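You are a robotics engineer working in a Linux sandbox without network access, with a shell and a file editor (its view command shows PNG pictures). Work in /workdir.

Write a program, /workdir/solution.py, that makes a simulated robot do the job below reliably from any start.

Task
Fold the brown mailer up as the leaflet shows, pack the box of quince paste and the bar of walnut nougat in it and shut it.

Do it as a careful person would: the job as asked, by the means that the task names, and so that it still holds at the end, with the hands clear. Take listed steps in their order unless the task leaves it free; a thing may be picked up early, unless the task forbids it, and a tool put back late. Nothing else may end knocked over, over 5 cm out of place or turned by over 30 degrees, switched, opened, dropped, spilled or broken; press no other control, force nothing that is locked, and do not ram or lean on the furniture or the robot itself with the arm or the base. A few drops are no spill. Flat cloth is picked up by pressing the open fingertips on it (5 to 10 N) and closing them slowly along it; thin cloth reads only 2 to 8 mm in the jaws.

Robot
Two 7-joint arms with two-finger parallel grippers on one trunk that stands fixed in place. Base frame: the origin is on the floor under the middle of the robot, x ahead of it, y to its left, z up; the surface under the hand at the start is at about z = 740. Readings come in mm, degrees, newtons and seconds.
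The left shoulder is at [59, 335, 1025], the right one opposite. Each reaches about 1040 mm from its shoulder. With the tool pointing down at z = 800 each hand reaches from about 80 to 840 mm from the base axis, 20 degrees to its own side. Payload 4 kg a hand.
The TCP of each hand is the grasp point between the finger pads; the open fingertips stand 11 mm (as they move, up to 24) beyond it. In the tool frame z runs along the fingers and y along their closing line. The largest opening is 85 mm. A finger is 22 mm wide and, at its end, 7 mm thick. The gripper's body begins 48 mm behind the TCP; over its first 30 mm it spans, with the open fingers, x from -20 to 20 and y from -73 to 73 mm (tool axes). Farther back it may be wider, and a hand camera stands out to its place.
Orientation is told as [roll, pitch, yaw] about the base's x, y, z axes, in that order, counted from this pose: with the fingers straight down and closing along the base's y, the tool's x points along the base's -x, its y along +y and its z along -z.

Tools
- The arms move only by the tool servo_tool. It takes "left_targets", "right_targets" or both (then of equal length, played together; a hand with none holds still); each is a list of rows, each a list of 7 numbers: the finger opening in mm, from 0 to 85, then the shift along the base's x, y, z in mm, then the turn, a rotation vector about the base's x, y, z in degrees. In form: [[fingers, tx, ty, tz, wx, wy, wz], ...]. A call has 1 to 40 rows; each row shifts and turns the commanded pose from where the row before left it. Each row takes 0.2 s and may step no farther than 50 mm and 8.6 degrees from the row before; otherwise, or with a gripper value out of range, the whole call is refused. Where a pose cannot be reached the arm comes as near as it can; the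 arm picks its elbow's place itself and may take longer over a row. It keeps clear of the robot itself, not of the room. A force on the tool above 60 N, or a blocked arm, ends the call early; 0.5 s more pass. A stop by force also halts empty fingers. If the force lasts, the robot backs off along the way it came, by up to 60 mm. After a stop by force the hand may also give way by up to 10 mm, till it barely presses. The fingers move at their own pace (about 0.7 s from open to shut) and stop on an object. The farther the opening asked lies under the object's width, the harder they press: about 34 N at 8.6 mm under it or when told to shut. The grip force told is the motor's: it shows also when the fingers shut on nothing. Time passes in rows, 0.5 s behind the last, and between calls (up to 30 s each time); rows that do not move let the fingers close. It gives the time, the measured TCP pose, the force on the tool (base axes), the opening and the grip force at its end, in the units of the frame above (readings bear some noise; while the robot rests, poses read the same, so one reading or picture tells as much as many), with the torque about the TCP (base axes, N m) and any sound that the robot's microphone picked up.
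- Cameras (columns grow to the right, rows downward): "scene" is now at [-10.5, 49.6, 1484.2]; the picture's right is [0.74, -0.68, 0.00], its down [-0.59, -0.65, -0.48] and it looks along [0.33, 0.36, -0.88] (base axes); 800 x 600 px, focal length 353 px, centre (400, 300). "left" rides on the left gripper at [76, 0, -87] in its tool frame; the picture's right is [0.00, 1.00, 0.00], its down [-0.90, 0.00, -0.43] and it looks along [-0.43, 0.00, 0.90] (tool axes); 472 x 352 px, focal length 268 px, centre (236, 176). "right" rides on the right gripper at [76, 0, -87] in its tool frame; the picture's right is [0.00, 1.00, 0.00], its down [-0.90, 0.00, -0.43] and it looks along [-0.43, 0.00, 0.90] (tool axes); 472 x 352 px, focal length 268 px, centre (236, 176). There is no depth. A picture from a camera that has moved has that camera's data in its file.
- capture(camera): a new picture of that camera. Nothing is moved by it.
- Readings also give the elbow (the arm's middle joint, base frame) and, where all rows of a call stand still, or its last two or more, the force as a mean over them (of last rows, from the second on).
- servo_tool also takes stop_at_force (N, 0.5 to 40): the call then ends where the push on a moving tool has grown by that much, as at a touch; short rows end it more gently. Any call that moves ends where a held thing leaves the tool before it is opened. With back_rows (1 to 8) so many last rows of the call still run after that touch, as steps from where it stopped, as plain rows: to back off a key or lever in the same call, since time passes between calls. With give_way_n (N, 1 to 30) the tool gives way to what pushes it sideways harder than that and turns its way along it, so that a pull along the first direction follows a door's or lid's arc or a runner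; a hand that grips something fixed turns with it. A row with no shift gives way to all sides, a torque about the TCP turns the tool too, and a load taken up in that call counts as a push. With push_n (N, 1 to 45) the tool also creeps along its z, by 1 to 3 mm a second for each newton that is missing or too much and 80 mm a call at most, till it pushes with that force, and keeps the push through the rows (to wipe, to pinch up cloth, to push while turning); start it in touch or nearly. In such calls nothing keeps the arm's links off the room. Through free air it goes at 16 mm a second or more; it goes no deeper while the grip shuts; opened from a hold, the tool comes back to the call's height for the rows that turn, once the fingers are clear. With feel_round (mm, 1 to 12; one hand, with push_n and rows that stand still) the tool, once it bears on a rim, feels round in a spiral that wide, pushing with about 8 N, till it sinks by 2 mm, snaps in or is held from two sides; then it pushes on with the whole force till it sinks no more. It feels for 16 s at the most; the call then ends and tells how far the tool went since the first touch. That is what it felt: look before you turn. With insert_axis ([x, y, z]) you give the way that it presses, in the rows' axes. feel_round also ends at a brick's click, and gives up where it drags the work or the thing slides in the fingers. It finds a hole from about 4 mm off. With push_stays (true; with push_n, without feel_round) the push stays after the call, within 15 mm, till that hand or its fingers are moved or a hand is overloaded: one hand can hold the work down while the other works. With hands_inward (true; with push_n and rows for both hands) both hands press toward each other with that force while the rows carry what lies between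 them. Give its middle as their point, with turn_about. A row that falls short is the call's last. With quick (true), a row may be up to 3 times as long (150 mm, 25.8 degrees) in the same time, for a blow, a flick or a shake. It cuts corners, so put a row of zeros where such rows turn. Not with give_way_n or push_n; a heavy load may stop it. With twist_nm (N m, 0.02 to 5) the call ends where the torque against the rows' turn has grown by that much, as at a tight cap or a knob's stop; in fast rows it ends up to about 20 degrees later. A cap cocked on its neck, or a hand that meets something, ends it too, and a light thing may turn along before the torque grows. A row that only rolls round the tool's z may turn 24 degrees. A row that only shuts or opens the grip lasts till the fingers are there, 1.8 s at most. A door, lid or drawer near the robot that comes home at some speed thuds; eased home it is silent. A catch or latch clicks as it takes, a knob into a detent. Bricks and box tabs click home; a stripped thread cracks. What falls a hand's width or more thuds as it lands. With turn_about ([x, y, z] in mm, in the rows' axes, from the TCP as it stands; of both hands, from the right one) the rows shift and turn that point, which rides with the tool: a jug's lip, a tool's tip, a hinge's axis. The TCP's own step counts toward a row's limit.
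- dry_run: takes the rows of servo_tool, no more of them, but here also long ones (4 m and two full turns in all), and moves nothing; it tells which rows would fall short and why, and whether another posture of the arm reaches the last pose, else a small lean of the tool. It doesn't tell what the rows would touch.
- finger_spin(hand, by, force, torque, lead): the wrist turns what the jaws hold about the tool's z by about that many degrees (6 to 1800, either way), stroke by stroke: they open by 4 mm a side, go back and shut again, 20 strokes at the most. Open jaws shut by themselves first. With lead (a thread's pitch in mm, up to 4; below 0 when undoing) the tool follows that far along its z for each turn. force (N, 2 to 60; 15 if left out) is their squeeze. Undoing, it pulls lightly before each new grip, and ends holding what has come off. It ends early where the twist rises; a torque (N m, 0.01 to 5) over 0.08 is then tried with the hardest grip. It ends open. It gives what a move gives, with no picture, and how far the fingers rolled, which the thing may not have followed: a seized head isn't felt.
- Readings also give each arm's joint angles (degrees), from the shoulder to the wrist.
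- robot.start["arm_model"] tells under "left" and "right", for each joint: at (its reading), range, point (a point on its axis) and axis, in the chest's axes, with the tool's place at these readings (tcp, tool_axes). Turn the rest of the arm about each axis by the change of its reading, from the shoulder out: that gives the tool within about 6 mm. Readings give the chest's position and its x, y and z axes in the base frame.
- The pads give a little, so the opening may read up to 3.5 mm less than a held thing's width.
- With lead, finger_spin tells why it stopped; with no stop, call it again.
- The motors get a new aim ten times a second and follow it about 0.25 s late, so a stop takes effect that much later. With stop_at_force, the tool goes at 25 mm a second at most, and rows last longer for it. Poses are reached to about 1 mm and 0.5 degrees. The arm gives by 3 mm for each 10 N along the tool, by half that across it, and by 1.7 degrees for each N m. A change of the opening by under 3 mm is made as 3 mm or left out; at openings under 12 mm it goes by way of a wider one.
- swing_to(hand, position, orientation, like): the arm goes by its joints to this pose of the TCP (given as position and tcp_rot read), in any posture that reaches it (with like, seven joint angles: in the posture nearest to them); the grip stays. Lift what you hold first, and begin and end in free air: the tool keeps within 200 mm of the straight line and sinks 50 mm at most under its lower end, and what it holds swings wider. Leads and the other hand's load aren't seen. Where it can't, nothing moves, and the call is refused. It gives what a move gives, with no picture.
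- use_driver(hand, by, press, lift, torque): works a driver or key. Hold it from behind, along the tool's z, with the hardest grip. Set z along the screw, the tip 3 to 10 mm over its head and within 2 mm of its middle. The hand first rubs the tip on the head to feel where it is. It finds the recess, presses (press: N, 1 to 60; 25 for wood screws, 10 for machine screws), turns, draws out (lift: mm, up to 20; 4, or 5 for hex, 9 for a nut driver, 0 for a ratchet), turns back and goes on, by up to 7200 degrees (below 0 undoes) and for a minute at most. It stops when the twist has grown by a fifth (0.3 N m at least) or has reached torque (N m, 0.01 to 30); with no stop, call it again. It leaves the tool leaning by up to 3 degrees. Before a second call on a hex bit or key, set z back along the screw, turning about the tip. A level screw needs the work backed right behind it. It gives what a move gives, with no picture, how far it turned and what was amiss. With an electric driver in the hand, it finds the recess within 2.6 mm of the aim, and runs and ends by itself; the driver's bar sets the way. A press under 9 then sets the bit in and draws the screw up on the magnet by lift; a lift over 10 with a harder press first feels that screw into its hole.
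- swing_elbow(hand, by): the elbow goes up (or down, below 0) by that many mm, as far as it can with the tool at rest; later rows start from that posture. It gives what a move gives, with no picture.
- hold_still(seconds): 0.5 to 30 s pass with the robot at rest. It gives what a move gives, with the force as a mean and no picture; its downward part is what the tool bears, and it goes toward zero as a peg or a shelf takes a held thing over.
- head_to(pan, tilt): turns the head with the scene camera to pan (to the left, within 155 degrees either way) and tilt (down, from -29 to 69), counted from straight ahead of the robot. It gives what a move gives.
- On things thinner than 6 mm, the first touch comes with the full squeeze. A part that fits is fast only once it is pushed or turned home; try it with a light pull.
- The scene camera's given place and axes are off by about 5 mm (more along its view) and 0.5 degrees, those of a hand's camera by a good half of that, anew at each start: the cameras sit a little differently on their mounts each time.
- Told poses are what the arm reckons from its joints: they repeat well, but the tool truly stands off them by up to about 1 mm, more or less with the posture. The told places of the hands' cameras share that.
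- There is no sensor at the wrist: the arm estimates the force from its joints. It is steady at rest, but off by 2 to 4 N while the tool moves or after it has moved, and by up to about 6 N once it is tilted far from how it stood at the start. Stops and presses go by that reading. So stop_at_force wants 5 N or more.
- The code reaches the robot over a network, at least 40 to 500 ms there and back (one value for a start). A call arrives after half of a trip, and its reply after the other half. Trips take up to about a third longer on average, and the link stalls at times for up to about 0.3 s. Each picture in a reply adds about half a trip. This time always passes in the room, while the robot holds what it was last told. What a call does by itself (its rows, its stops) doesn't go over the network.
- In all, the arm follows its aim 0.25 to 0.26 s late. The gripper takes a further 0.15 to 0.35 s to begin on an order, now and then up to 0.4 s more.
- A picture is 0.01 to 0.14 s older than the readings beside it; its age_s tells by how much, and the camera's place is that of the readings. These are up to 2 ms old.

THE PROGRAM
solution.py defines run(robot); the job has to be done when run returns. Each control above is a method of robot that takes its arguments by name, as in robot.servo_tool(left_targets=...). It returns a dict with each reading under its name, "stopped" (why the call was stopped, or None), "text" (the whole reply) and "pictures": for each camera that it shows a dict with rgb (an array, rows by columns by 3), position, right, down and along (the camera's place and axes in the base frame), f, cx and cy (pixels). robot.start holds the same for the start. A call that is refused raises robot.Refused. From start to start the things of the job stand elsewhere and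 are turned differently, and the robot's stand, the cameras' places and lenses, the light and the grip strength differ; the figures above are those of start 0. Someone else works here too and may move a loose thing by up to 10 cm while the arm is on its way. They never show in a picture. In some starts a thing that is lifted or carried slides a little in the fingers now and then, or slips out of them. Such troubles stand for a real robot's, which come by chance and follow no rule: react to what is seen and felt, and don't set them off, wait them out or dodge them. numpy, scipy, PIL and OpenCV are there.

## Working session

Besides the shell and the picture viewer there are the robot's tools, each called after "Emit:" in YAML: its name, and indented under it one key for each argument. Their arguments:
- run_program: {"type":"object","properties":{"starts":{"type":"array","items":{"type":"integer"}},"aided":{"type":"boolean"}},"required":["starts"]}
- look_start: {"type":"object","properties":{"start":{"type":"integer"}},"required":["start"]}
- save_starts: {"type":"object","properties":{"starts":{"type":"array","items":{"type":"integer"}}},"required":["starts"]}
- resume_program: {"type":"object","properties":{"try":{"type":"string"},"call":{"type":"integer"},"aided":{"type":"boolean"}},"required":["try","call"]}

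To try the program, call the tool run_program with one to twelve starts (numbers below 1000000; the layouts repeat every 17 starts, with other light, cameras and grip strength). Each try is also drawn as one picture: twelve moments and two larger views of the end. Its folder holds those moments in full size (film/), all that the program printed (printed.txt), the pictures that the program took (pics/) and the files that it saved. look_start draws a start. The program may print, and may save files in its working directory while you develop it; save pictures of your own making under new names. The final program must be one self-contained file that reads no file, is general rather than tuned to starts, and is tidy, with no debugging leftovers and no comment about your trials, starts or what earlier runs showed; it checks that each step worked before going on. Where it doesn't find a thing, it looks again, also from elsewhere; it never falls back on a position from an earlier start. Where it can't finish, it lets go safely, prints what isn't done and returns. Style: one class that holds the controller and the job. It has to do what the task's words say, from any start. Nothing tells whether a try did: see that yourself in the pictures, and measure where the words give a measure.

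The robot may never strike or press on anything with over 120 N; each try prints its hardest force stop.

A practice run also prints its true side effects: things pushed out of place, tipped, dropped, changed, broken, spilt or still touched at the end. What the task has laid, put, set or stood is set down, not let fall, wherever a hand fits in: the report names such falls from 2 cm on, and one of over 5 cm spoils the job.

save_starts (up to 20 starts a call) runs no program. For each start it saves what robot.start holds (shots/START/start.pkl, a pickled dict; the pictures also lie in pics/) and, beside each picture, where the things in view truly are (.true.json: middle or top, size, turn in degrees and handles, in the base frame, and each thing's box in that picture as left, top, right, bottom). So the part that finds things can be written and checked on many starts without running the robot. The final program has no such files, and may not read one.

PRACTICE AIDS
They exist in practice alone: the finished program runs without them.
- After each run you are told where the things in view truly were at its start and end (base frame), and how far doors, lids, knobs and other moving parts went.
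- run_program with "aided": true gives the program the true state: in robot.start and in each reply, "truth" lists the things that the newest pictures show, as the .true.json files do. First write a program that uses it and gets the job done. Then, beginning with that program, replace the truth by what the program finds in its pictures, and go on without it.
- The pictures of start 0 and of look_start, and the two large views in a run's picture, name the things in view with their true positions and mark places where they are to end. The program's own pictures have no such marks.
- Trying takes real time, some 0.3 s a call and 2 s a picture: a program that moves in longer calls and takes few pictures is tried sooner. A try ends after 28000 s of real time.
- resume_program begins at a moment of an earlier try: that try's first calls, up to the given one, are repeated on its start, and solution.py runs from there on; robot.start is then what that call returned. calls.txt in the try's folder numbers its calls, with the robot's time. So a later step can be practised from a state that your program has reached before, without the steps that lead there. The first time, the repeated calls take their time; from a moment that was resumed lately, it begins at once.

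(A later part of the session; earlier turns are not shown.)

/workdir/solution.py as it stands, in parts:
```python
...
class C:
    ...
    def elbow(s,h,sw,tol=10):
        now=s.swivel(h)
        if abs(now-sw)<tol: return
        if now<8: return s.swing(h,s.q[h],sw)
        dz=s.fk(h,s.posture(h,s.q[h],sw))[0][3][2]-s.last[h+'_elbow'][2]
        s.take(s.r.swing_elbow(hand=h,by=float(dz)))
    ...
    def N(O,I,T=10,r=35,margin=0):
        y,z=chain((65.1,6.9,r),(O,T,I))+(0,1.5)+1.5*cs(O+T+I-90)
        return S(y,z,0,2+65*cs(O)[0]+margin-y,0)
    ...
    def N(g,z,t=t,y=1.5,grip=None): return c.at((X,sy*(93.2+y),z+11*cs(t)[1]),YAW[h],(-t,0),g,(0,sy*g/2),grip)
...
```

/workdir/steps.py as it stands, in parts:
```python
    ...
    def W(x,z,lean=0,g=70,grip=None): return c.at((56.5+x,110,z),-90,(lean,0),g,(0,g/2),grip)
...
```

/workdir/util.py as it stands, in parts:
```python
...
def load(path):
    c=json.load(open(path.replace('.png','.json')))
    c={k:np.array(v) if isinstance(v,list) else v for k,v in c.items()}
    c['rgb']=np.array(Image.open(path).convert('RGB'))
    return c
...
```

```bash
mkdir -p /workdir/src && cd /workdir/src && cat > p0.py <<'E'
"""Folds the mailer, packs the quince paste and the nougat in it, and shuts it.

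Lengths are in mm, angles in degrees, forces in N. The mailer's frame has its origin on the
table under the middle of the mailer's floor, with X toward the lid and Y to the left.
A "place" is (x, y, heading) of a thing on the table, in the base frame.
"""
import cv2
import numpy as np
from scipy.optimize import least_squares
from scipy.spatial.transform import Rotation

LEFT, RIGHT = 'left', 'right'
SIGN = {LEFT: 1, RIGHT: -1}
OTHER = {LEFT: RIGHT, RIGHT: LEFT}
TABLE = 740.0
DOWN = np.diag([-1.0, 1.0, -1.0])
YAW_ALONG = {LEFT: -360, RIGHT: 0}  # jaws close along Y, camera toward the robot
YAW_ACROSS = {LEFT: -270, RIGHT: -90}  # jaws close along X, camera toward the other hand
ELBOW_OUT = {LEFT: (-35, 55, -45, 90, 40, 55, 0), RIGHT: (35, 45, -30, 80, 25, 60, 0)}

# Entries of a hand's pose vector, see pose().
YAW, GAP, GRIP = 3, 6, 9

TRAY, QUINCE, NOUGAT = 'tray', 'box of quince paste', 'bar of walnut nougat'
SIZE = {TRAY: (240, 140, 12), QUINCE: (75, 50, 19), NOUGAT: (100, 32, 18)}
TRAY_FLOOR = 4
CARD = 3
LID_HINGE = np.array([57.6, 66.4])  # X and height, once the walls are up
LID_LENGTH = 109.7


def vec(*values):
    return np.array(values, float)


def unit(angle):
    return vec(np.cos(np.radians(angle)), np.sin(np.radians(angle)))


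def bearing(direction):
    return np.degrees(np.arctan2(direction[1], direction[0]))


def wrap(angle, period=360):
    return (angle + period / 2) % period - period / 2


def turn(*rotation_vector):
    return Rotation.from_rotvec(rotation_vector, degrees=True).as_matrix()


def chain(lengths, bends):
    """End of a row of hinged panels, seen along the hinges."""
    return sum(length * unit(angle) for length, angle in zip(lengths, np.cumsum(bends)))


def on_table(place, points):
    """Base-frame coordinates of points given in the frame of a place."""
    return np.asarray(points, float) @ turn(0, 0, place[2]).T + (place[0], place[1], TABLE)


def pose(point, yaw, lean=(0, 0), gap=0, offset=(0, 0), grip=None):
    """A hand's pose as a vector that can be interpolated.

    point lies level with the fingertips, offset (tool x, y) from their middle. lean is the
    way and the angle by which the wrist leans. gap is the opening that the fingers will
    have, grip the opening that is asked for.
    """
    return vec(*point, yaw, *lean, gap, *offset, gap if grip is None else grip)


def raised(q, height):
    return q + np.eye(len(q))[2] * height


def jaws(q, gap, grip=None):
    q = q.copy()
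    q[GAP], q[GRIP] = gap, gap if grip is None else grip
    return q


def tip_in_tool(q):
    """The pose's point in the tool frame: the fingertips advance as they close."""
    return vec(q[7], q[8], np.sqrt(57 ** 2 - (q[GAP] / 2 - 5.5) ** 2) - 32.6)


def tool_frame(q):
    axes = turn(-q[5], q[4], 0) @ turn(0, 0, q[YAW]) @ DOWN
    return q[:3] - axes @ tip_in_tool(q), axes


def lean_and_yaw(rotation):
    """Splits a rotation of the upright hand into a yaw and a following lean."""
    wrist = rotation[:, 2]
    lean = unit(bearing(wrist)) * np.degrees(np.arccos(np.clip(wrist[2], -1, 1)))
    return lean, bearing((turn(lean[1], -lean[0], 0) @ rotation)[:, 0])


def rectangle(x0, x1, y0, y1):
    return [(x0, y0), (x1, y0), (x1, y1), (x0, y1)]


def prism(outline, bottom, top):
    return np.array([(x, y, z) for x, y in outline for z in (bottom, top)], float)


def block(name, place, floor=0):
    length, width, height = SIZE[name]
    outline = rectangle(-length / 2, length / 2, -width / 2, width / 2)
    return on_table(place, prism(outline, floor, floor + height))


def flat_blank():
    """The flaps of the blank: name -> (parent, point of the hinge, way out, outline)."""
    tuck = [(231.3, 78), (270, 78), (284, 72), (290, 58)]
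    ear = [(59, 90), (119, 90), (119, 108), (112, 130), (100, 142), (59, 142)]
    wing = [(124, 82), (132, 101), (148, 119), (168, 133), (186, 139), (203, 135), (212, 120),
            (222, 82)]
    flaps = {
        'front wall': ('floor', (-56.5, 0), 180, rectangle(-121, -56.5, -90, 90)),
        'back wall': ('floor', (56.6, 0), 0, rectangle(56.6, 121.6, -90, 90)),
        'lid': ('back wall', (121.6, 0), 0, rectangle(121.6, 231.3, -82, 82)),
        'tuck flap': ('lid', (231.3, 0), 0, tuck + [(x, -y) for x, y in tuck]),
    }
    for side, sign in SIGN.items():
        for name, parent, hinge, outline in (
                ('front ear', 'front wall', 90, [(-x, y) for x, y in ear]),
                ('back ear', 'back wall', 90, ear),
                ('lid wing', 'lid', 82, wing),
                ('outer wall', 'floor', 93.2, rectangle(-57, 57, 93.2, 158.3)),
                ('wall top', f'{side} outer wall', 158.3, rectangle(-57, 57, 158.3, 165.2)),
                ('inner wall', f'{side} wall top', 165.2, rectangle(-54, 54, 165.2, 228))):
            flaps[f'{side} {name}'] = (parent, (0, sign * hinge), sign * 90,
                                       [(x, sign * y) for x, y in outline])
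    return flaps


FLAPS = flat_blank()


def mailer_panels(place, bends):
    """Corner points of every panel, with the hinges bent as given."""
    moves = {'floor': (np.eye(3), np.zeros(3))}
    panels = [prism(rectangle(-56.5, 56.6, -93.2, 93.2), 0, CARD)]
    for name, (parent, hinge, way, outline) in FLAPS.items():
        rotation, shift = moves[parent]
        bend, pivot = turn(*unit(way - 90) * bends[name], 0), vec(*hinge, CARD / 2)
        moves[name] = rotation @ bend, shift + rotation @ (pivot - bend @ pivot)
        panels.append(prism(outline, 0, CARD) @ moves[name][0].T + moves[name][1])
    return [on_table(place, panel) for panel in panels]


E
cat > p1.py <<'E'
class MailerJob:
    """The controller of both arms, their cameras, and the job."""

    def __init__(self, robot):
        self.robot = robot
        self.reading = robot.start
        self.clicked = False
        self.aim = {hand: pose((0, 0, 0), 0, gap=85) for hand in SIGN}
        for hand in SIGN:
            self.sync(hand)
        self.camera_error = np.zeros(6)
        self.place = np.zeros(3)
        self.bends = dict.fromkeys(FLAPS, 0.0)

    # ------------------------------------------------------------------ arms

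    def call(self, control, **arguments):
        self.reading = reply = getattr(self.robot, control)(**arguments)
        self.clicked |= any(line.startswith('heard') and 'click' in line
                            for line in reply['text'].splitlines())
        return reply

    def gap(self, hand):
        return self.reading[hand + '_finger_gap']

    def force(self, hand):
        return vec(*self.reading[hand + '_force'])

    def measured(self, hand):
        """Where the hand is, in the terms of the pose that it was last sent to."""
        q = self.aim[hand].copy()
        rotation = Rotation.from_euler('xyz', self.reading[hand + '_tcp_rot'],
                                       degrees=True).as_matrix()
        q[4:6], yaw = lean_and_yaw(rotation)
        q[YAW] += wrap(yaw - q[YAW])
        q[:3] = self.reading[hand + '_position'] + rotation @ DOWN @ tip_in_tool(q)
        return q

    def sync(self, hand):
        self.aim[hand] = self.measured(hand)

    def rows(self, hand, poses, mm, degrees, jaw):
        """Servo rows through the poses. With jaw, the opening changes along the way."""
        rows, start = [], self.aim[hand]
        for end in poses:
            frames = [tool_frame(q) for q in np.linspace(start, end, 5)]
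            count = abs(end[GRIP] - start[GRIP]) / jaw if jaw else 1
            for (p0, axes0), (p1, axes1) in zip(frames, frames[1:]):
                angle = np.degrees(Rotation.from_matrix(axes1 @ axes0.T).magnitude())
                count = max(count, 1, 4 * np.linalg.norm(p1 - p0) / mm, 4 * angle / degrees)
            steps = np.linspace(start, end, int(np.ceil(count - 1e-6)) + 1)
            for q0, q1 in zip(steps, steps[1:]):
                (p0, axes0), (p1, axes1) = tool_frame(q0), tool_frame(q1)
                spin = Rotation.from_matrix(axes1 @ axes0.T).as_rotvec(degrees=True)
                opening = np.clip((q1 if jaw else end)[GRIP], 0, 85)
                rows.append(vec(opening, *(p1 - p0), *spin).tolist())
            start = end
        return rows

    def move(self, hand, *poses, mm=42, degrees=8, jaw=0, **options):
        """Moves a hand through the poses; tells whether it got to the last one."""
        rows = self.rows(hand, poses, mm, degrees, jaw)
        for first in range(0, len(rows), 40):
            reply = self.call('servo_tool', **{hand + '_targets': rows[first:first + 40]},
                              **options)
            short = 'out of reach' in reply['text']
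            if reply['stopped'] or short:
                break
        self.aim[hand] = poses[-1].copy()
        if reply['stopped'] or short or 'push_n' in options:
            self.sync(hand)
        if reply['stopped']:
            self.sync(OTHER[hand])
        if 'left the tool' in (reply['stopped'] or ''):
            nearest = np.argmin([np.linalg.norm(q[:3] - self.aim[hand][:3]) for q in poses])
            return self.move(hand, *poses[nearest:], mm=mm, degrees=degrees, jaw=jaw, **options)
        return not (reply['stopped'] or short)

    def set_jaws(self, hand, gap, grip=None):
        q = jaws(self.aim[hand], gap, grip)
        self.move(hand, q, q, q)

    def press(self, hand, force):
        """Presses along the tool, and keeps the push until this hand moves again."""
        self.move(hand, *[self.aim[hand]] * 5, push_n=force, push_stays=True)

    def rise(self, hand, height):
        """Straight up, to at least this height over the table."""
        self.sync(hand)
        self.move(hand, raised(self.aim[hand], max(0, TABLE + height - self.aim[hand][2])))
        self.sync(hand)

    def arm_points(self, hand, joints):
        """Points on the joints' axes and the TCP, and the tool's axes, in the base frame."""
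        model = self.robot.start['arm_model'][hand]
        rotation, shift, points = np.eye(3), np.zeros(3), []
        for angle, at, point, axis in zip(joints, model['at'], model['point'], model['axis']):
            points.append(rotation @ point + shift)
            step = turn(*vec(*axis) * (angle - at))
            rotation, shift = rotation @ step, shift + rotation @ (point - step @ point)
        points.append(rotation @ model['tcp'] + shift)
        chest = np.transpose(self.reading['chest axes'])
        return (points @ chest.T + self.reading['chest position'],
                chest @ rotation @ np.transpose(model['tool_axes']))

    def posture(self, hand, q, elbow):
        """Joint angles for a pose, with the elbow swivelled outward by the given angle."""
        position, axes = tool_frame(q)

        def miss(joints):
            points, tool = self.arm_points(hand, joints)
            reach, upper_arm = points[5] - points[1], points[3] - points[1]
            out = np.cross((0, 0, 1), reach)
            top = np.cross(reach, out) / np.linalg.norm(reach)
            swivel = SIGN[hand] * bearing((upper_arm @ top, upper_arm @ out))
            twist = Rotation.from_matrix(tool @ axes.T).as_rotvec(degrees=True)
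            return np.r_[points[7] - position, 5 * twist, (swivel - elbow) / 2]

        seeds = [vec(*ELBOW_OUT[hand][:6], roll) for roll in range(-180, 180, 45)]
        joints = least_squares(miss, min(seeds, key=lambda seed: abs(miss(seed)[3:6]).sum())).x
        return wrap(joints)

    def swing(self, hand, q, elbow):
        """Goes to a pose in free air by the joints, which also sets the elbow."""
        position, axes = tool_frame(q)
        orientation = Rotation.from_matrix(axes @ DOWN).as_euler('xyz', degrees=True)
        self.call('swing_to', hand=hand, position=position.tolist(),
                  orientation=orientation.tolist(), like=self.posture(hand, q, elbow).tolist())
        self.aim[hand] = jaws(q, self.aim[hand][GAP])
        self.sync(hand)
        self.move(hand, q)

    def at(self, point, yaw, lean=(0, 0), gap=0, offset=(0, 0), grip=None, place=None):
        """A pose given in the mailer's frame, or in that of another place."""
        place = self.place if place is None else place
        lean = turn(0, 0, place[2])[:2, :2] @ lean
        return pose(on_table(place, point), yaw + place[2], lean, gap, offset, grip)

    def tilted(self, point, yaw, tilt, side, gap=0, offset=(0, 0), grip=None):
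        """Like at(), with the wrist leant by side toward +Y and then by tilt toward -X."""
        lean, twist = lean_and_yaw(turn(0, -tilt, 0) @ turn(-side, 0, 0))
        return self.at(point, yaw + twist, lean, gap, offset, grip)

E
cat > dbg.py <<'E'


# ---- practice only
import pickle, time
SHORT={'back wall':'B','front wall':'F','right back ear':'rbe','left back ear':'lbe','right front ear':'rfe','left front ear':'lfe','right outer wall':'rO','left outer wall':'lO','right wall top':'rT','left wall top':'lT','right inner wall':'rI','left inner wall':'lI','lid':'L','right lid wing':'rW','left lid wing':'lW','tuck flap':'T'}
def ff(v,d=0): return '('+','.join(f'{x:.{d}f}' for x in v)+')'
class Dbg(MailerJob):
    def __init__(s,robot):
        s.T={}; s.n=0; s.log=[]; s.seen=[]; s.take(robot.start); super().__init__(robot)
    def take(s,r):
        s.seen=[t['name'] for t in r.get('truth') or []]
        for t in r.get('truth') or []: s.T[t['name']]=t
    def call(s,control,**kw):
        r=super().call(control,**kw); s.n+=1; s.take(r)
        if control=='capture':
            s.log.append(dict(n=s.n,cam=kw['camera'],pic=r['pictures'][kw['camera']],T=dict(s.T),seen=s.seen,place=s.place.copy(),bends=dict(s.bends),err=s.camera_error.copy()))
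        return r
    def true(s,name='brown mailer'):
        m=s.T[name]; return vec(*m['centre'][:2],wrap(m['yaw']+90*(name=='brown mailer')))
    def show(s,tag,h=''):
        t=f'[{s.n}] {tag}'
        for h in ([h] if h in SIGN else SIGN if h else []):
            M=turn(0,0,s.place[2]).T
            t+=f" {h[0]}{ff(M@(s.measured(h)[:3]-on_table(s.place,(0,0,0))),1)} F{ff(M@s.force(h))} g{s.gap(h)}"
        if 'brown mailer' in s.T:
            t+=f" | d{ff(s.true()-s.place)} "+' '.join(f"{v}{s.T['brown mailer '+k]['now']:.0f}" for k,v in SHORT.items() if 'brown mailer '+k in s.seen and abs(s.T['brown mailer '+k]['now'])>2.4)
        print(t)
def run(robot):
    c=Dbg(robot)
    try: job(c)
    finally: pickle.dump(c.log,open('log.pkl','wb'))
E
cat > ../mk <<'E'
#!/bin/bash
cd /workdir; cat src/p[0-9].py src/dbg.py ex/$1.py > solution.py; python -m py_compile solution.py
E
cat > ../ex/m1.py <<'E'
def job(c):
    c.swing(RIGHT,pose((330,-400,1080),0),20)
    c.swing(LEFT,pose((450,600,1080),-90),45)
    print([np.round(c.reading[h+'_joint angles']) for h in SIGN])
    c.call('head_to',pan=22,tilt=55); c.call('capture',camera='scene')
    c.place=c.true()
    for yaw,z,X,Y in((-90,340,60,20),(-180,260,60,0),(-270,340,60,-20)):
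        ok=c.move(LEFT,c.at((X,Y,z),yaw)); c.call('capture',camera=LEFT); print(ok,np.round(c.reading['left_joint angles']))
    q,n=c.true(QUINCE),c.true(NOUGAT); m=(q+n)/2
    ok=c.move(LEFT,pose((*m[:2],TABLE+200),-270)); c.call('capture',camera=LEFT); print(ok,np.round(c.reading['left_joint angles']))
    ok=c.move(LEFT,pose((*q[:2],TABLE+70),wrap(q[2]+90+270,180)-270,gap=85)); c.call('capture',camera=LEFT)
    ok=c.move(LEFT,pose((*n[:2],TABLE+70),wrap(n[2]+270,180)-270,gap=60)); c.call('capture',camera=LEFT)
E
cd ..; ./mk m1
```

```text
(no output)
```

Emit:
run_program:
  starts: [17,22,25]
  aided: true

```text
start 17: the program crashed; ended at 15 s after 8 calls; force stops 0; side effects: none; picture: runs/073_start17/film.png
truly, at the start (base frame, mm): brown mailer middle [446.0, 616.0, 741.0], turned -103.0 degrees; box of quince paste middle [531.0, 228.0, 753.0], turned 169.0 degrees; brown mailer inside top [450.0, 616.0, 743.0], turned -103.0 degrees; bar of walnut nougat middle [407.0, 239.0, 753.0], turned 180.0 degrees; brown mailer back wall middle [533.0, 596.0, 741.0], turned to -0.0 degrees (shut 90.0, open 0.0); brown mailer front wall middle [360.0, 637.0, 741.0], turned to 0.0 degrees (shut 90.0, open 0.0); brown mailer right outer wall middle [418.0, 494.0, 741.0], turned to -0.0 degrees (shut 90.0, open 0.0); brown mailer right back ear middle [505.0, 485.0, 741.0], turned to 0.0 degrees (shut 90.0, open 0.0); brown mailer right front ear middle [335.0, 524.0, 741.0], turned to -0.0 degrees (shut 90.0, open 0.0); brown mailer left outer wall middle [475.0, 739.0, 741.0], turned to -0.0 degrees (shut 90.0, open 0.0); brown mailer right wall top middle [409.0, 459.0, 741.0], turned to 0.0 degrees (shut 90.0, open 0.0); brown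 mailer left back ear middle [558.0, 708.0, 741.0], turned to 0.0 degrees (shut 90.0, open 0.0); brown mailer left front ear middle [387.0, 748.0, 741.0], turned to -0.0 degrees (shut 90.0, open 0.0); brown mailer lid middle [618.0, 576.0, 741.0], turned to -0.0 degrees (shut 90.0, open 0.0); brown mailer left wall top middle [483.0, 774.0, 741.0], turned to 0.0 degrees (shut 90.0, open 0.0); brown mailer right inner wall middle [401.0, 424.0, 741.0], turned to 0.0 degrees (shut 90.0, open 0.0)
truly, at the end (base frame, mm): brown mailer middle [446.0, 616.0, 741.0], turned -103.0 degrees; box of quince paste middle [531.0, 228.0, 753.0], turned 169.0 degrees; brown mailer inside top [450.0, 616.0, 743.0], turned -103.0 degrees; bar of walnut nougat middle [407.0, 239.0, 753.0], turned 180.0 degrees; brown mailer back wall middle [533.0, 596.0, 741.0], turned to -0.0 degrees (shut 90.0, open 0.0); brown mailer left back ear middle [558.0, 708.0, 741.0], turned to 0.0 degrees (shut 90.0, open 0.0); brown mailer lid middle [618.0, 576.0, 741.0], turned to -0.0 degrees (shut 90.0, open 0.0); brown mailer left outer wall middle [475.0, 739.0, 741.0], turned to -0.0 degrees (shut 90.0, open 0.0); brown mailer right back ear middle [505.0, 485.0, 741.0], turned to 0.0 degrees (shut 90.0, open 0.0); brown mailer left lid wing middle [642.0, 679.0, 741.0], turned to 0.0 degrees (shut 90.0, open 0.0); brown mailer front wall middle [360.0, 637.0, 741.0], turned to 0.0 degrees (shut 90.0, open 0.0); brown mailer left wall top middle [483.0, 774.0, 741.0], turned to 0.0 degrees (shut 90.0, open 0.0); brown mailer right outer wall middle [418.0, 494.0, 741.0], turned to -0.0 degrees (shut 90.0, open 0.0); brown mailer right lid wing middle [594.0, 473.0, 741.0], turned to 0.0 degrees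 (shut 90.0, open 0.0); brown mailer left front ear middle [387.0, 748.0, 741.0], turned to -0.0 degrees (shut 90.0, open 0.0); brown mailer left inner wall middle [491.0, 808.0, 741.0], turned to 0.0 degrees (shut 90.0, open 0.0)
truly, parts that move: brown mailer back wall turns from 90 (shut) to 0 (open) degrees: -0 at the start, -0 to -0 on the way, -0 at the end; brown mailer front wall turns from 90 (shut) to 0 (open) degrees: 0 at the start, 0 to 0 on the way, 0 at the end; brown mailer right outer wall turns from 90 (shut) to 0 (open) degrees: -0 at the start, -0 to -0 on the way, -0 at the end; brown mailer right back ear turns from 90 (shut) to 0 (open) degrees: 0 at the start, 0 to 0 on the way, 0 at the end; brown mailer right front ear turns from 90 (shut) to 0 (open) degrees: -0 at the start, -0 to -0 on the way, -0 at the end; brown mailer left outer wall turns from 90 (shut) to 0 (open) degrees: -0 at the start, -0 to -0 on the way, -0 at the end; brown mailer right wall top turns from 90 (shut) to 0 (open) degrees: 0 at the start, 0 to 0 on the way, 0 at the end; brown mailer left back ear turns from 90 (shut) to 0 (open) degrees: 0 at the start, 0 to 0 on the way, 0 at the end
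[array([-67.,  34., -64.,  66.,  31.,  96., -79.]), array([ 65., -17.,  61., 102.,  15.,  87., 174.])]
Traceback (most recent call last):
  File "solution.py", line 325, in run
    try: job(c)
         ~~~^^^
  File "solution.py", line 334, in job
    ok=c.move(LEFT,c.at((X,Y,z),yaw)); c.call('capture',camera=LEFT); print(ok,np.round(c.reading['left_joint angles']))
                                                                                        ~~~~~~~~~^^^^^^^^^^^^^^^^^^^^^
KeyError: 'left_joint angles'

start 22: the program crashed; ended at 26 s after 8 calls; force stops 0; side effects: none; picture: runs/073_start22/film.png
truly, at the start (base frame, mm): brown mailer middle [368.0, 281.0, 741.0], turned -101.0 degrees; box of quince paste middle [404.0, -133.0, 753.0], turned -89.0 degrees; brown mailer inside top [372.0, 280.0, 743.0], turned -101.0 degrees; bar of walnut nougat middle [418.0, -256.0, 753.0], turned -78.0 degrees; walnut sweets tray middle [412.0, -201.0, 746.0], turned -173.0 degrees; brown mailer back wall middle [456.0, 264.0, 741.0], turned to -0.0 degrees (shut 90.0, open 0.0); brown mailer left back ear middle [476.0, 377.0, 741.0], turned to 0.0 degrees (shut 90.0, open 0.0); brown mailer lid middle [542.0, 248.0, 741.0], turned to -0.0 degrees (shut 90.0, open 0.0); brown mailer left outer wall middle [392.0, 405.0, 741.0], turned to -0.0 degrees (shut 90.0, open 0.0); brown mailer left lid wing middle [562.0, 352.0, 741.0], turned to 0.0 degrees (shut 90.0, open 0.0); brown mailer right lid wing middle [522.0, 143.0, 741.0], turned to 0.0 degrees (shut 90.0, open 0.0); brown mailer left wall top middle [399.0, 440.0, 741.0], turned to 0.0 degrees (shut 90.0, open 0.0); brown mailer right back ear middle [433.0, 152.0, 741.0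], turned to 0.0 degrees (shut 90.0, open 0.0); brown mailer front wall middle [281.0, 298.0, 741.0], turned to 0.0 degrees (shut 90.0, open 0.0); brown mailer right inner wall middle [331.0, 88.0, 741.0], turned to 0.0 degrees (shut 90.0, open 0.0); brown mailer left inner wall middle [406.0, 475.0, 741.0], turned to 0.0 degrees (shut 90.0, open 0.0)
truly, at the end (base frame, mm): brown mailer middle [368.0, 281.0, 741.0], turned -101.0 degrees; box of quince paste middle [404.0, -133.0, 753.0], turned -89.0 degrees; brown mailer inside top [372.0, 280.0, 743.0], turned -101.0 degrees; bar of walnut nougat middle [418.0, -256.0, 753.0], turned -78.0 degrees; brown mailer back wall middle [456.0, 264.0, 741.0], turned to -0.0 degrees (shut 90.0, open 0.0); brown mailer left back ear middle [476.0, 377.0, 741.0], turned to 0.0 degrees (shut 90.0, open 0.0); brown mailer lid middle [542.0, 248.0, 741.0], turned to -0.0 degrees (shut 90.0, open 0.0); brown mailer left outer wall middle [392.0, 405.0, 741.0], turned to -0.0 degrees (shut 90.0, open 0.0); brown mailer right back ear middle [433.0, 152.0, 741.0], turned to 0.0 degrees (shut 90.0, open 0.0); brown mailer left lid wing middle [562.0, 352.0, 741.0], turned to 0.0 degrees (shut 90.0, open 0.0); brown mailer front wall middle [281.0, 298.0, 741.0], turned to 0.0 degrees (shut 90.0, open 0.0); brown mailer left wall top middle [399.0, 440.0, 741.0], turned to 0.0 degrees (shut 90.0, open 0.0); brown mailer right outer wall middle [344.0, 157.0, 741.0], turned to -0.0 degrees (shut 90.0, open 0.0); brown mailer right lid wing middle [522.0, 143.0, 741.0], turned to 0.0 degrees (shut 90.0, open 0.0); brown mailer left front ear middle [304.0, 411.0, 741.0], turned to -0.0 degrees (shut 90.0, open 0.0); brown mailer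 left inner wall middle [406.0, 475.0, 741.0], turned to 0.0 degrees (shut 90.0, open 0.0)
truly, parts that move: brown mailer back wall turns from 90 (shut) to 0 (open) degrees: -0 at the start, -0 to -0 on the way, -0 at the end; brown mailer left back ear turns from 90 (shut) to 0 (open) degrees: 0 at the start, 0 to 0 on the way, 0 at the end; brown mailer lid turns from 90 (shut) to 0 (open) degrees: -0 at the start, -0 to -0 on the way, -0 at the end; brown mailer left outer wall turns from 90 (shut) to 0 (open) degrees: -0 at the start, -0 to -0 on the way, -0 at the end; brown mailer left lid wing turns from 90 (shut) to 0 (open) degrees: 0 at the start, 0 to 0 on the way, 0 at the end; brown mailer right lid wing turns from 90 (shut) to 0 (open) degrees: 0 at the start, 0 to 0 on the way, 0 at the end; brown mailer left wall top turns from 90 (shut) to 0 (open) degrees: 0 at the start, 0 to 0 on the way, 0 at the end; brown mailer right back ear turns from 90 (shut) to 0 (open) degrees: 0 at the start, 0 to 0 on the way, 0 at the end
[array([-67.,  34., -64.,  66.,  30.,  96., -79.]), array([ 64., -17.,  60., 102.,  15.,  87., 174.])]
Traceback (most recent call last):
  File "solution.py", line 325, in run
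    try: job(c)
         ~~~^^^
  File "solution.py", line 334, in job
    ok=c.move(LEFT,c.at((X,Y,z),yaw)); c.call('capture',camera=LEFT); print(ok,np.round(c.reading['left_joint angles']))
                                                                                        ~~~~~~~~~^^^^^^^^^^^^^^^^^^^^^
KeyError: 'left_joint angles'

start 25: the program crashed; ended at 17 s after 8 calls; force stops 0; side effects: none; picture: runs/073_start25/film.png
truly, at the start (base frame, mm): brown mailer middle [439.0, 686.0, 741.0], turned -93.0 degrees; box of quince paste middle [569.0, 423.0, 753.0], turned -93.0 degrees; brown mailer inside top [443.0, 685.0, 743.0], turned -93.0 degrees; bar of walnut nougat middle [576.0, 299.0, 753.0], turned -82.0 degrees; brown mailer right outer wall middle [433.0, 560.0, 741.0], turned to -0.0 degrees (shut 90.0, open 0.0); brown mailer right wall top middle [431.0, 524.0, 741.0], turned to 0.0 degrees (shut 90.0, open 0.0); brown mailer right inner wall middle [429.0, 489.0, 741.0], turned to 0.0 degrees (shut 90.0, open 0.0); brown mailer right front ear middle [346.0, 575.0, 741.0], turned to -0.0 degrees (shut 90.0, open 0.0); brown mailer right back ear middle [521.0, 567.0, 741.0], turned to 0.0 degrees (shut 90.0, open 0.0); brown mailer front wall middle [350.0, 690.0, 741.0], turned to 0.0 degrees (shut 90.0, open 0.0); brown mailer back wall middle [528.0, 681.0, 741.0], turned to -0.0 degrees (shut 90.0, open 0.0); brown mailer right lid wing middle [610.0, 571.0, 741.0], turned to 0.0 degrees (shut 90.0, open 0.0); brown mailer lid middle [615.0, 677.0, 741.0], turned to -0.0 degrees (shut 90.0, open 0.0); walnut sweets tray middle [573.0, 355.0, 746.0], turned -177.0 degrees; brown mailer left front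 ear middle [357.0, 805.0, 741.0], turned to -0.0 degrees (shut 90.0, open 0.0); brown mailer left outer wall middle [445.0, 811.0, 741.0], turned to -0.0 degrees (shut 90.0, open 0.0)
truly, at the end (base frame, mm): brown mailer middle [439.0, 686.0, 741.0], turned -93.0 degrees; box of quince paste middle [569.0, 423.0, 753.0], turned -93.0 degrees; brown mailer inside top [443.0, 685.0, 743.0], turned -93.0 degrees; bar of walnut nougat middle [576.0, 299.0, 753.0], turned -82.0 degrees; brown mailer back wall middle [528.0, 681.0, 741.0], turned to -0.0 degrees (shut 90.0, open 0.0); brown mailer left back ear middle [532.0, 796.0, 741.0], turned to 0.0 degrees (shut 90.0, open 0.0); brown mailer lid middle [615.0, 677.0, 741.0], turned to -0.0 degrees (shut 90.0, open 0.0); brown mailer left outer wall middle [445.0, 811.0, 741.0], turned to -0.0 degrees (shut 90.0, open 0.0); brown mailer right back ear middle [521.0, 567.0, 741.0], turned to 0.0 degrees (shut 90.0, open 0.0); brown mailer left lid wing middle [620.0, 783.0, 741.0], turned to 0.0 degrees (shut 90.0, open 0.0); brown mailer front wall middle [350.0, 690.0, 741.0], turned to 0.0 degrees (shut 90.0, open 0.0); brown mailer left wall top middle [447.0, 847.0, 741.0], turned to 0.0 degrees (shut 90.0, open 0.0); brown mailer right outer wall middle [433.0, 560.0, 741.0], turned to -0.0 degrees (shut 90.0, open 0.0); brown mailer right lid wing middle [610.0, 571.0, 741.0], turned to 0.0 degrees (shut 90.0, open 0.0); brown mailer left front ear middle [357.0, 805.0, 741.0], turned to -0.0 degrees (shut 90.0, open 0.0); brown mailer left inner wall middle [448.0, 883.0, 741.0], turned to 0.0 degrees (shut 90.0, open 0.0)
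truly, parts that move: brown mailer right outer wall turns from 90 (shut) to 0 (open) degrees: -0 at the start, -0 to -0 on the way, -0 at the end; brown mailer right wall top turns from 90 (shut) to 0 (open) degrees: 0 at the start, 0 to 0 on the way, 0 at the end; brown mailer right inner wall turns from 90 (shut) to 0 (open) degrees: 0 at the start, 0 to 0 on the way, 0 at the end; brown mailer right front ear turns from 90 (shut) to 0 (open) degrees: -0 at the start, -0 to -0 on the way, -0 at the end; brown mailer right back ear turns from 90 (shut) to 0 (open) degrees: 0 at the start, 0 to 0 on the way, 0 at the end; brown mailer front wall turns from 90 (shut) to 0 (open) degrees: 0 at the start, 0 to 0 on the way, 0 at the end; brown mailer back wall turns from 90 (shut) to 0 (open) degrees: -0 at the start, -0 to -0 on the way, -0 at the end; brown mailer right lid wing turns from 90 (shut) to 0 (open) degrees: 0 at the start, 0 to 0 on the way, 0 at the end
[array([-67.,  34., -64.,  66.,  30.,  96., -79.]), array([ 65., -17.,  61., 101.,  14.,  87., 174.])]
Traceback (most recent call last):
  File "solution.py", line 325, in run
    try: job(c)
         ~~~^^^
  File "solution.py", line 334, in job
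    ok=c.move(LEFT,c.at((X,Y,z),yaw)); c.call('capture',camera=LEFT); print(ok,np.round(c.reading['left_joint angles']))
                                                                                        ~~~~~~~~~^^^^^^^^^^^^^^^^^^^^^
KeyError: 'left_joint angles'
```

```bash
cd /workdir && python - <<'E'
import re
s=open('src/p1.py').read()
s=s.replace("""        self.reading = reply = getattr(self.robot, control)(**arguments)
""","""        reply = getattr(self.robot, control)(**arguments)
        self.reading = {**self.reading, **reply}
""")
open('src/p1.py','w').write(s)
s=open('ex/m1.py').read()
s=s.replace("pose((330,-400,1080),0),20","pose((470,-300,1060),-45),15")
open('ex/m1.py','w').write(s)
E
./mk m1
```

```text
(no output)
```

Emit:
run_program:
  starts: [22,25,37,45]
  aided: true

```text
start 22: the program ran to its end; ended at 48 s after 18 calls; force stops 0; side effects: none; picture: runs/074_start22/film.png
truly, at the start (base frame, mm): brown mailer middle [368.0, 281.0, 741.0], turned -101.0 degrees; box of quince paste middle [404.0, -133.0, 753.0], turned -89.0 degrees; brown mailer inside top [372.0, 280.0, 743.0], turned -101.0 degrees; bar of walnut nougat middle [418.0, -256.0, 753.0], turned -78.0 degrees; walnut sweets tray middle [412.0, -201.0, 746.0], turned -173.0 degrees; brown mailer back wall middle [456.0, 264.0, 741.0], turned to -0.0 degrees (shut 90.0, open 0.0); brown mailer left back ear middle [476.0, 377.0, 741.0], turned to 0.0 degrees (shut 90.0, open 0.0); brown mailer lid middle [542.0, 248.0, 741.0], turned to -0.0 degrees (shut 90.0, open 0.0); brown mailer left outer wall middle [392.0, 405.0, 741.0], turned to -0.0 degrees (shut 90.0, open 0.0); brown mailer left lid wing middle [562.0, 352.0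, 741.0], turned to 0.0 degrees (shut 90.0, open 0.0); brown mailer right lid wing middle [522.0, 143.0, 741.0], turned to 0.0 degrees (shut 90.0, open 0.0); brown mailer left wall top middle [399.0, 440.0, 741.0], turned to 0.0 degrees (shut 90.0, open 0.0); brown mailer right back ear middle [433.0, 152.0, 741.0], turned to 0.0 degrees (shut 90.0, open 0.0); brown mailer front wall middle [281.0, 298.0, 741.0], turned to 0.0 degrees (shut 90.0, open 0.0); brown mailer right inner wall middle [331.0, 88.0, 741.0], turned to 0.0 degrees (shut 90.0, open 0.0); brown mailer left inner wall middle [406.0, 475.0, 741.0], turned to 0.0 degrees (shut 90.0, open 0.0)
truly, at the end (base frame, mm): brown mailer middle [368.0, 281.0, 741.0], turned -101.0 degrees; box of quince paste middle [404.0, -133.0, 753.0], turned -89.0 degrees; brown mailer inside top [372.0, 280.0, 743.0], turned -101.0 degrees; bar of walnut nougat middle [418.0, -256.0, 753.0], turned -78.0 degrees; walnut sweets tray middle [412.0, -201.0, 746.0], turned -173.0 degrees; brown mailer right inner wall middle [331.0, 88.0, 741.0], turned to 0.0 degrees (shut 90.0, open 0.0); brown mailer right wall top middle [338.0, 122.0, 741.0], turned to 0.0 degrees (shut 90.0, open 0.0); brown mailer right back ear middle [433.0, 152.0, 741.0], turned to 0.0 degrees (shut 90.0, open 0.0); brown mailer right lid wing middle [522.0, 143.0, 741.0], turned to 0.0 degrees (shut 90.0, open 0.0); brown mailer right outer wall middle [344.0, 157.0, 741.0], turned to -0.0 degrees (shut 90.0, open 0.0); brown mailer right front ear middle [260.0, 185.0, 741.0], turned to -0.0 degrees (shut 90.0, open 0.0)
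truly, parts that move: brown mailer back wall turns from 90 (shut) to 0 (open) degrees: -0 at the start, -0 to -0 on the way, -0 at the end; brown mailer left back ear turns from 90 (shut) to 0 (open) degrees: 0 at the start, 0 to 0 on the way, 0 at the end; brown mailer lid turns from 90 (shut) to 0 (open) degrees: -0 at the start, -0 to -0 on the way, -0 at the end; brown mailer left outer wall turns from 90 (shut) to 0 (open) degrees: -0 at the start, -0 to -0 on the way, -0 at the end; brown mailer left lid wing turns from 90 (shut) to 0 (open) degrees: 0 at the start, 0 to 0 on the way, 0 at the end; brown mailer right lid wing turns from 90 (shut) to 0 (open) degrees: 0 at the start, 0 to 0 on the way, 0 at the end; brown mailer left wall top turns from 90 (shut) to 0 (open) degrees: 0 at the start, 0 to 0 on the way, 0 at the end; brown mailer right back ear turns from 90 (shut) to 0 (open) degrees: 0 at the start, 0 to 0 on the way, 0 at the end
[array([-67.,  34., -64.,  66.,  30.,  96., -79.]), array([142., -19., 125.,  85.,  16.,  85., 117.])]
True [ -45.   20.  -72.   86.   19.   88. -105.]
True [-44.  40. -93.  97.  40.  86. -42.]
True [ -39.   42. -104.   85.   42.  103.   42.]
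False [ 36.  60. -68.  47.  53.  96.  11.]

start 25: the program ran to its end; ended at 39 s after 18 calls; force stops 0; side effects: none; picture: runs/074_start25/film.png
truly, at the start (base frame, mm): brown mailer middle [439.0, 686.0, 741.0], turned -93.0 degrees; box of quince paste middle [569.0, 423.0, 753.0], turned -93.0 degrees; brown mailer inside top [443.0, 685.0, 743.0], turned -93.0 degrees; bar of walnut nougat middle [576.0, 299.0, 753.0], turned -82.0 degrees; brown mailer right outer wall middle [433.0, 560.0, 741.0], turned to -0.0 degrees (shut 90.0, open 0.0); brown mailer right wall top middle [431.0, 524.0, 741.0], turned to 0.0 degrees (shut 90.0, open 0.0); brown mailer right inner wall middle [429.0, 489.0, 741.0], turned to 0.0 degrees (shut 90.0, open 0.0); brown mailer right front ear middle [346.0, 575.0, 741.0], turned to -0.0 degrees (shut 90.0, open 0.0); brown mailer right back ear middle [521.0, 567.0, 741.0], turned to 0.0 degrees (shut 90.0, open 0.0); brown mailer front wall middle [350.0, 690.0, 741.0], turned to 0.0 degrees (shut 90.0, open 0.0); brown mailer back wall middle [528.0, 681.0, 741.0], turned to -0.0 degrees (shut 90.0, open 0.0); brown mailer right lid wing middle [610.0, 571.0, 741.0], turned to 0.0 degrees (shut 90.0, open 0.0); brown mailer lid middle [615.0, 677.0, 741.0], turned to -0.0 degrees (shut 90.0, open 0.0); walnut sweets tray middle [573.0, 355.0, 746.0], turned -177.0 degrees; brown mailer left front ear middle [357.0, 805.0, 741.0], turned to -0.0 degrees (shut 90.0, open 0.0); brown mailer left outer wall middle [445.0, 811.0, 741.0], turned to -0.0 degrees (shut 90.0, open 0.0)
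truly, at the end (base frame, mm): brown mailer middle [439.0, 686.0, 741.0], turned -93.0 degrees; box of quince paste middle [569.0, 423.0, 753.0], turned -93.0 degrees; brown mailer inside top [443.0, 685.0, 743.0], turned -93.0 degrees; bar of walnut nougat middle [576.0, 299.0, 753.0], turned -82.0 degrees; walnut sweets tray middle [573.0, 355.0, 746.0], turned -177.0 degrees; brown mailer right inner wall middle [429.0, 489.0, 741.0], turned to 0.0 degrees (shut 90.0, open 0.0); brown mailer right wall top middle [431.0, 524.0, 741.0], turned to 0.0 degrees (shut 90.0, open 0.0); brown mailer right back ear middle [521.0, 567.0, 741.0], turned to 0.0 degrees (shut 90.0, open 0.0); brown mailer right lid wing middle [610.0, 571.0, 741.0], turned to 0.0 degrees (shut 90.0, open 0.0); brown mailer right outer wall middle [433.0, 560.0, 741.0], turned to -0.0 degrees (shut 90.0, open 0.0); mailer leaflet middle [867.0, 532.0, 873.0], turned -94.0 degrees; brown mailer right front ear middle [346.0, 575.0, 741.0], turned to -0.0 degrees (shut 90.0, open 0.0); brown mailer lid middle [615.0, 677.0, 741.0], turned to -0.0 degrees (shut 90.0, open 0.0); brown mailer back wall middle [528.0, 681.0, 741.0], turned to -0.0 degrees (shut 90.0, open 0.0); brown mailer tuck flap middle [699.0, 673.0, 741.0], turned to -0.0 degrees (shut 90.0, open 0.0)
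truly, parts that move: brown mailer right outer wall turns from 90 (shut) to 0 (open) degrees: -0 at the start, -0 to -0 on the way, -0 at the end; brown mailer right wall top turns from 90 (shut) to 0 (open) degrees: 0 at the start, 0 to 0 on the way, 0 at the end; brown mailer right inner wall turns from 90 (shut) to 0 (open) degrees: 0 at the start, 0 to 0 on the way, 0 at the end; brown mailer right front ear turns from 90 (shut) to 0 (open) degrees: -0 at the start, -0 to -0 on the way, -0 at the end; brown mailer right back ear turns from 90 (shut) to 0 (open) degrees: 0 at the start, 0 to 0 on the way, 0 at the end; brown mailer front wall turns from 90 (shut) to 0 (open) degrees: 0 at the start, 0 to 0 on the way, 0 at the end; brown mailer back wall turns from 90 (shut) to 0 (open) degrees: -0 at the start, -0 to -0 on the way, -0 at the end; brown mailer right lid wing turns from 90 (shut) to 0 (open) degrees: 0 at the start, 0 to 0 on the way, 0 at the end
[array([-67.,  34., -64.,  66.,  30.,  96., -79.]), array([141., -19., 123.,  85.,  16.,  84., 117.])]
True [-56.  47. -57.  37.  41. 108. -63.]
True [-65.  52. -74.  58.  50.  98.  13.]
True [-60.  49. -78.  47.  52. 109. 104.]
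True [-37.  51. -73.  78.  48.  85.  58.]

start 37: the program ran to its end; ended at 47 s after 18 calls; force stops 0; side effects: none; picture: runs/074_start37/film.png
truly, at the start (base frame, mm): brown mailer middle [519.0, 579.0, 741.0], turned -136.0 degrees; box of quince paste middle [590.0, 233.0, 753.0], turned -72.0 degrees; brown mailer inside top [522.0, 576.0, 743.0], turned -136.0 degrees; bar of walnut nougat middle [641.0, 120.0, 753.0], turned -61.0 degrees; brown mailer right wall top middle [402.0, 467.0, 741.0], turned to 0.0 degrees (shut 90.0, open 0.0); brown mailer right outer wall middle [428.0, 492.0, 741.0], turned to -0.0 degrees (shut 90.0, open 0.0); brown mailer right inner wall middle [376.0, 443.0, 741.0], turned to 0.0 degrees (shut 90.0, open 0.0); brown mailer right back ear middle [496.0, 436.0, 741.0], turned to 0.0 degrees (shut 90.0, open 0.0); brown mailer right front ear middle [375.0, 563.0, 741.0], turned to -0.0 degrees (shut 90.0, open 0.0); brown mailer right lid wing middle [564.0, 377.0, 741.0], turned to 0.0 degrees (shut 90.0, open 0.0); brown mailer back wall middle [581.0, 514.0, 741.0], turned to -0.0 degrees (shut 90.0, open 0.0); brown mailer front wall middle [458.0, 643.0, 741.0], turned to 0.0 degrees (shut 90.0, open 0.0); brown mailer lid middle [641.0, 451.0, 741.0], turned to -0.0 degrees (shut 90.0, open 0.0); brown mailer left back ear middle [663.0, 594.0, 741.0], turned to 0.0 degrees (shut 90.0, open 0.0); brown mailer tuck flap middle [699.0, 390.0, 741.0], turned to -0.0 degrees (shut 90.0, open 0.0); brown mailer left outer wall middle [610.0, 665.0, 741.0], turned to -0.0 degrees (shut 90.0, open 0.0)
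truly, at the end (base frame, mm): brown mailer middle [519.0, 579.0, 741.0], turned -136.0 degrees; box of quince paste middle [590.0, 233.0, 753.0], turned -72.0 degrees; bar of walnut nougat middle [641.0, 120.0, 753.0], turned -61.0 degrees; walnut sweets tray middle [618.0, 171.0, 746.0], turned -156.0 degrees; brown mailer right lid wing middle [564.0, 377.0, 741.0], turned to 0.0 degrees (shut 90.0, open 0.0); brown mailer tuck flap middle [699.0, 390.0, 741.0], turned to -0.0 degrees (shut 90.0, open 0.0); brown mailer lid middle [641.0, 451.0, 741.0], turned to -0.0 degrees (shut 90.0, open 0.0); brown mailer right back ear middle [496.0, 436.0, 741.0], turned to 0.0 degrees (shut 90.0, open 0.0); brown mailer back wall middle [581.0, 514.0, 741.0], turned to -0.0 degrees (shut 90.0, open 0.0); brown mailer left lid wing middle [718.0, 524.0, 741.0], turned to 0.0 degrees (shut 90.0, open 0.0); brown mailer right inner wall middle [376.0, 443.0, 741.0], turned to 0.0 degrees (shut 90.0, open 0.0); brown mailer right wall top middle [402.0, 467.0, 741.0], turned to 0.0 degrees (shut 90.0, open 0.0); brown mailer right outer wall middle [428.0, 492.0, 741.0], turned to -0.0 degrees (shut 90.0, open 0.0)
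truly, parts that move: brown mailer right wall top turns from 90 (shut) to 0 (open) degrees: 0 at the start, 0 to 0 on the way, 0 at the end; brown mailer right outer wall turns from 90 (shut) to 0 (open) degrees: -0 at the start, -0 to -0 on the way, -0 at the end; brown mailer right inner wall turns from 90 (shut) to 0 (open) degrees: 0 at the start, 0 to 0 on the way, 0 at the end; brown mailer right back ear turns from 90 (shut) to 0 (open) degrees: 0 at the start, 0 to 0 on the way, 0 at the end; brown mailer right front ear turns from 90 (shut) to 0 (open) degrees: -0 at the start, -0 to -0 on the way, -0 at the end; brown mailer right lid wing turns from 90 (shut) to 0 (open) degrees: 0 at the start, 0 to 0 on the way, 0 at the end; brown mailer back wall turns from 90 (shut) to 0 (open) degrees: -0 at the start, -0 to -0 on the way, -0 at the end; brown mailer front wall turns from 90 (shut) to 0 (open) degrees: 0 at the start, 0 to 0 on the way, 0 at the end
[array([-67.,  34., -64.,  66.,  31.,  96., -79.]), array([141., -20., 123.,  85.,  16.,  84., 117.])]
True [-43.  47. -65.  43.  44. 107. -42.]
True [-52.  54. -83.  64.  55.  99.  34.]
True [-49.  47. -80.  54.  49. 107. 128.]
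True [ -9.  52. -61.  62.  44.  87.  48.]

start 45: the program ran to its end; ended at 40 s after 18 calls; force stops 0; side effects: none; picture: runs/074_start45/film.png
truly, at the start (base frame, mm): brown mailer middle [404.0, 635.0, 741.0], turned -120.0 degrees; box of quince paste middle [386.0, 152.0, 753.0], turned 49.0 degrees; brown mailer inside top [408.0, 633.0, 743.0], turned -120.0 degrees; bar of walnut nougat middle [457.0, 253.0, 753.0], turned 60.0 degrees; brown mailer back wall middle [481.0, 590.0, 741.0], turned to -0.0 degrees (shut 90.0, open 0.0); walnut sweets tray middle [425.0, 208.0, 746.0], turned -35.0 degrees; brown mailer lid middle [557.0, 545.0, 741.0], turned to -0.0 degrees (shut 90.0, open 0.0); brown mailer right back ear middle [422.0, 491.0, 741.0], turned to 0.0 degrees (shut 90.0, open 0.0); brown mailer left back ear middle [538.0, 690.0, 741.0], turned to 0.0 degrees (shut 90.0, open 0.0); brown mailer right outer wall middle [341.0, 526.0, 741.0], turned to -0.0 degrees (shut 90.0, open 0.0); brown mailer right lid wing middle [503.0, 454.0, 741.0], turned to 0.0 degrees (shut 90.0, open 0.0); brown mailer left outer wall middle [468.0, 743.0, 741.0], turned to -0.0 degrees (shut 90.0, open 0.0); brown mailer left lid wing middle [610.0, 637.0, 741.0], turned to 0.0 degrees (shut 90.0, open 0.0); brown mailer front wall middle [328.0, 679.0, 741.0], turned to 0.0 degrees (shut 90.0, open 0.0); brown mailer right wall top middle [322.0, 495.0, 741.0], turned to 0.0 degrees (shut 90.0, open 0.0); brown mailer left wall top middle [486.0, 774.0, 741.0], turned to 0.0 degrees (shut 90.0, open 0.0)
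truly, at the end (base frame, mm): brown mailer middle [404.0, 635.0, 741.0], turned -120.0 degrees; box of quince paste middle [386.0, 152.0, 753.0], turned 49.0 degrees; brown mailer inside top [408.0, 633.0, 743.0], turned -120.0 degrees; bar of walnut nougat middle [457.0, 253.0, 753.0], turned 60.0 degrees; walnut sweets tray middle [425.0, 208.0, 746.0], turned -35.0 degrees; brown mailer right lid wing middle [503.0, 454.0, 741.0], turned to 0.0 degrees (shut 90.0, open 0.0); brown mailer right back ear middle [422.0, 491.0, 741.0], turned to 0.0 degrees (shut 90.0, open 0.0); brown mailer right inner wall middle [305.0, 465.0, 741.0], turned to 0.0 degrees (shut 90.0, open 0.0); brown mailer right wall top middle [322.0, 495.0, 741.0], turned to 0.0 degrees (shut 90.0, open 0.0); brown mailer right outer wall middle [341.0, 526.0, 741.0], turned to -0.0 degrees (shut 90.0, open 0.0); brown mailer tuck flap middle [629.0, 503.0, 741.0], turned to -0.0 degrees (shut 90.0, open 0.0); brown mailer lid middle [557.0, 545.0, 741.0], turned to -0.0 degrees (shut 90.0, open 0.0); brown mailer back wall middle [481.0, 590.0, 741.0], turned to -0.0 degrees (shut 90.0, open 0.0); brown mailer right front ear middle [271.0, 580.0, 741.0], turned to -0.0 degrees (shut 90.0, open 0.0); brown mailer left lid wing middle [610.0, 637.0, 741.0], turned to 0.0 degrees (shut 90.0, open 0.0)
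truly, parts that move: brown mailer back wall turns from 90 (shut) to 0 (open) degrees: -0 at the start, -0 to -0 on the way, -0 at the end; brown mailer lid turns from 90 (shut) to 0 (open) degrees: -0 at the start, -0 to -0 on the way, -0 at the end; brown mailer right back ear turns from 90 (shut) to 0 (open) degrees: 0 at the start, 0 to 0 on the way, 0 at the end; brown mailer left back ear turns from 90 (shut) to 0 (open) degrees: 0 at the start, 0 to 0 on the way, 0 at the end; brown mailer right outer wall turns from 90 (shut) to 0 (open) degrees: -0 at the start, -0 to -0 on the way, -0 at the end; brown mailer right lid wing turns from 90 (shut) to 0 (open) degrees: 0 at the start, 0 to 0 on the way, 0 at the end; brown mailer left outer wall turns from 90 (shut) to 0 (open) degrees: -0 at the start, -0 to -0 on the way, -0 at the end; brown mailer left lid wing turns from 90 (shut) to 0 (open) degrees: 0 at the start, 0 to 0 on the way, 0 at the end
[array([-67.,  34., -64.,  66.,  31.,  96., -79.]), array([141., -19., 124.,  85.,  16.,  84., 118.])]
True [-65.  40. -69.  60.  38. 101. -50.]
True [-73.  52. -89.  77.  53.  97.  24.]
True [-71.  45. -90.  68.  47. 105. 118.]
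True [-29.  32. -72. 103.  33.  69.  38.]
```

```bash
cd /workdir && cat > mont.py <<'E'
"""mont.py RUNGLOB [slice] [cols]: montage of logged pictures"""
import sys,glob,pickle,numpy as np
from PIL import Image,ImageDraw
g=sys.argv[1]
if g=='l': g=sorted(glob.glob('runs/*/'))[-1][5:8]
L=[]
for d in sorted(glob.glob(f'runs/{g}*/log.pkl')): L+=[(d.split('/')[1],e) for e in eval("pickle.load(open(d,'rb'))["+(sys.argv[2] if len(sys.argv)>2 else ':')+"]")]
w,h=472,352; cols=min(int(sys.argv[3]) if len(sys.argv)>3 else 4,len(L)); W=Image.new('RGB',(w*cols,h*((len(L)+cols-1)//cols)))
for i,(d,e) in enumerate(L):
    im=Image.fromarray(np.asarray(e['pic']['rgb'],np.uint8)).resize((w,h)).point(lambda v:int(255*(v/255)**0.7)); ImageDraw.Draw(im).text((4,4),f"{d} {e['n']}",fill=(0,255,255))
    W.paste(im,((i%cols)*w,(i//cols)*h))
W.save('pics/a.png'); print(len(L))
E
python mont.py '074_start[23][57]' : 4
```

```text
14
```

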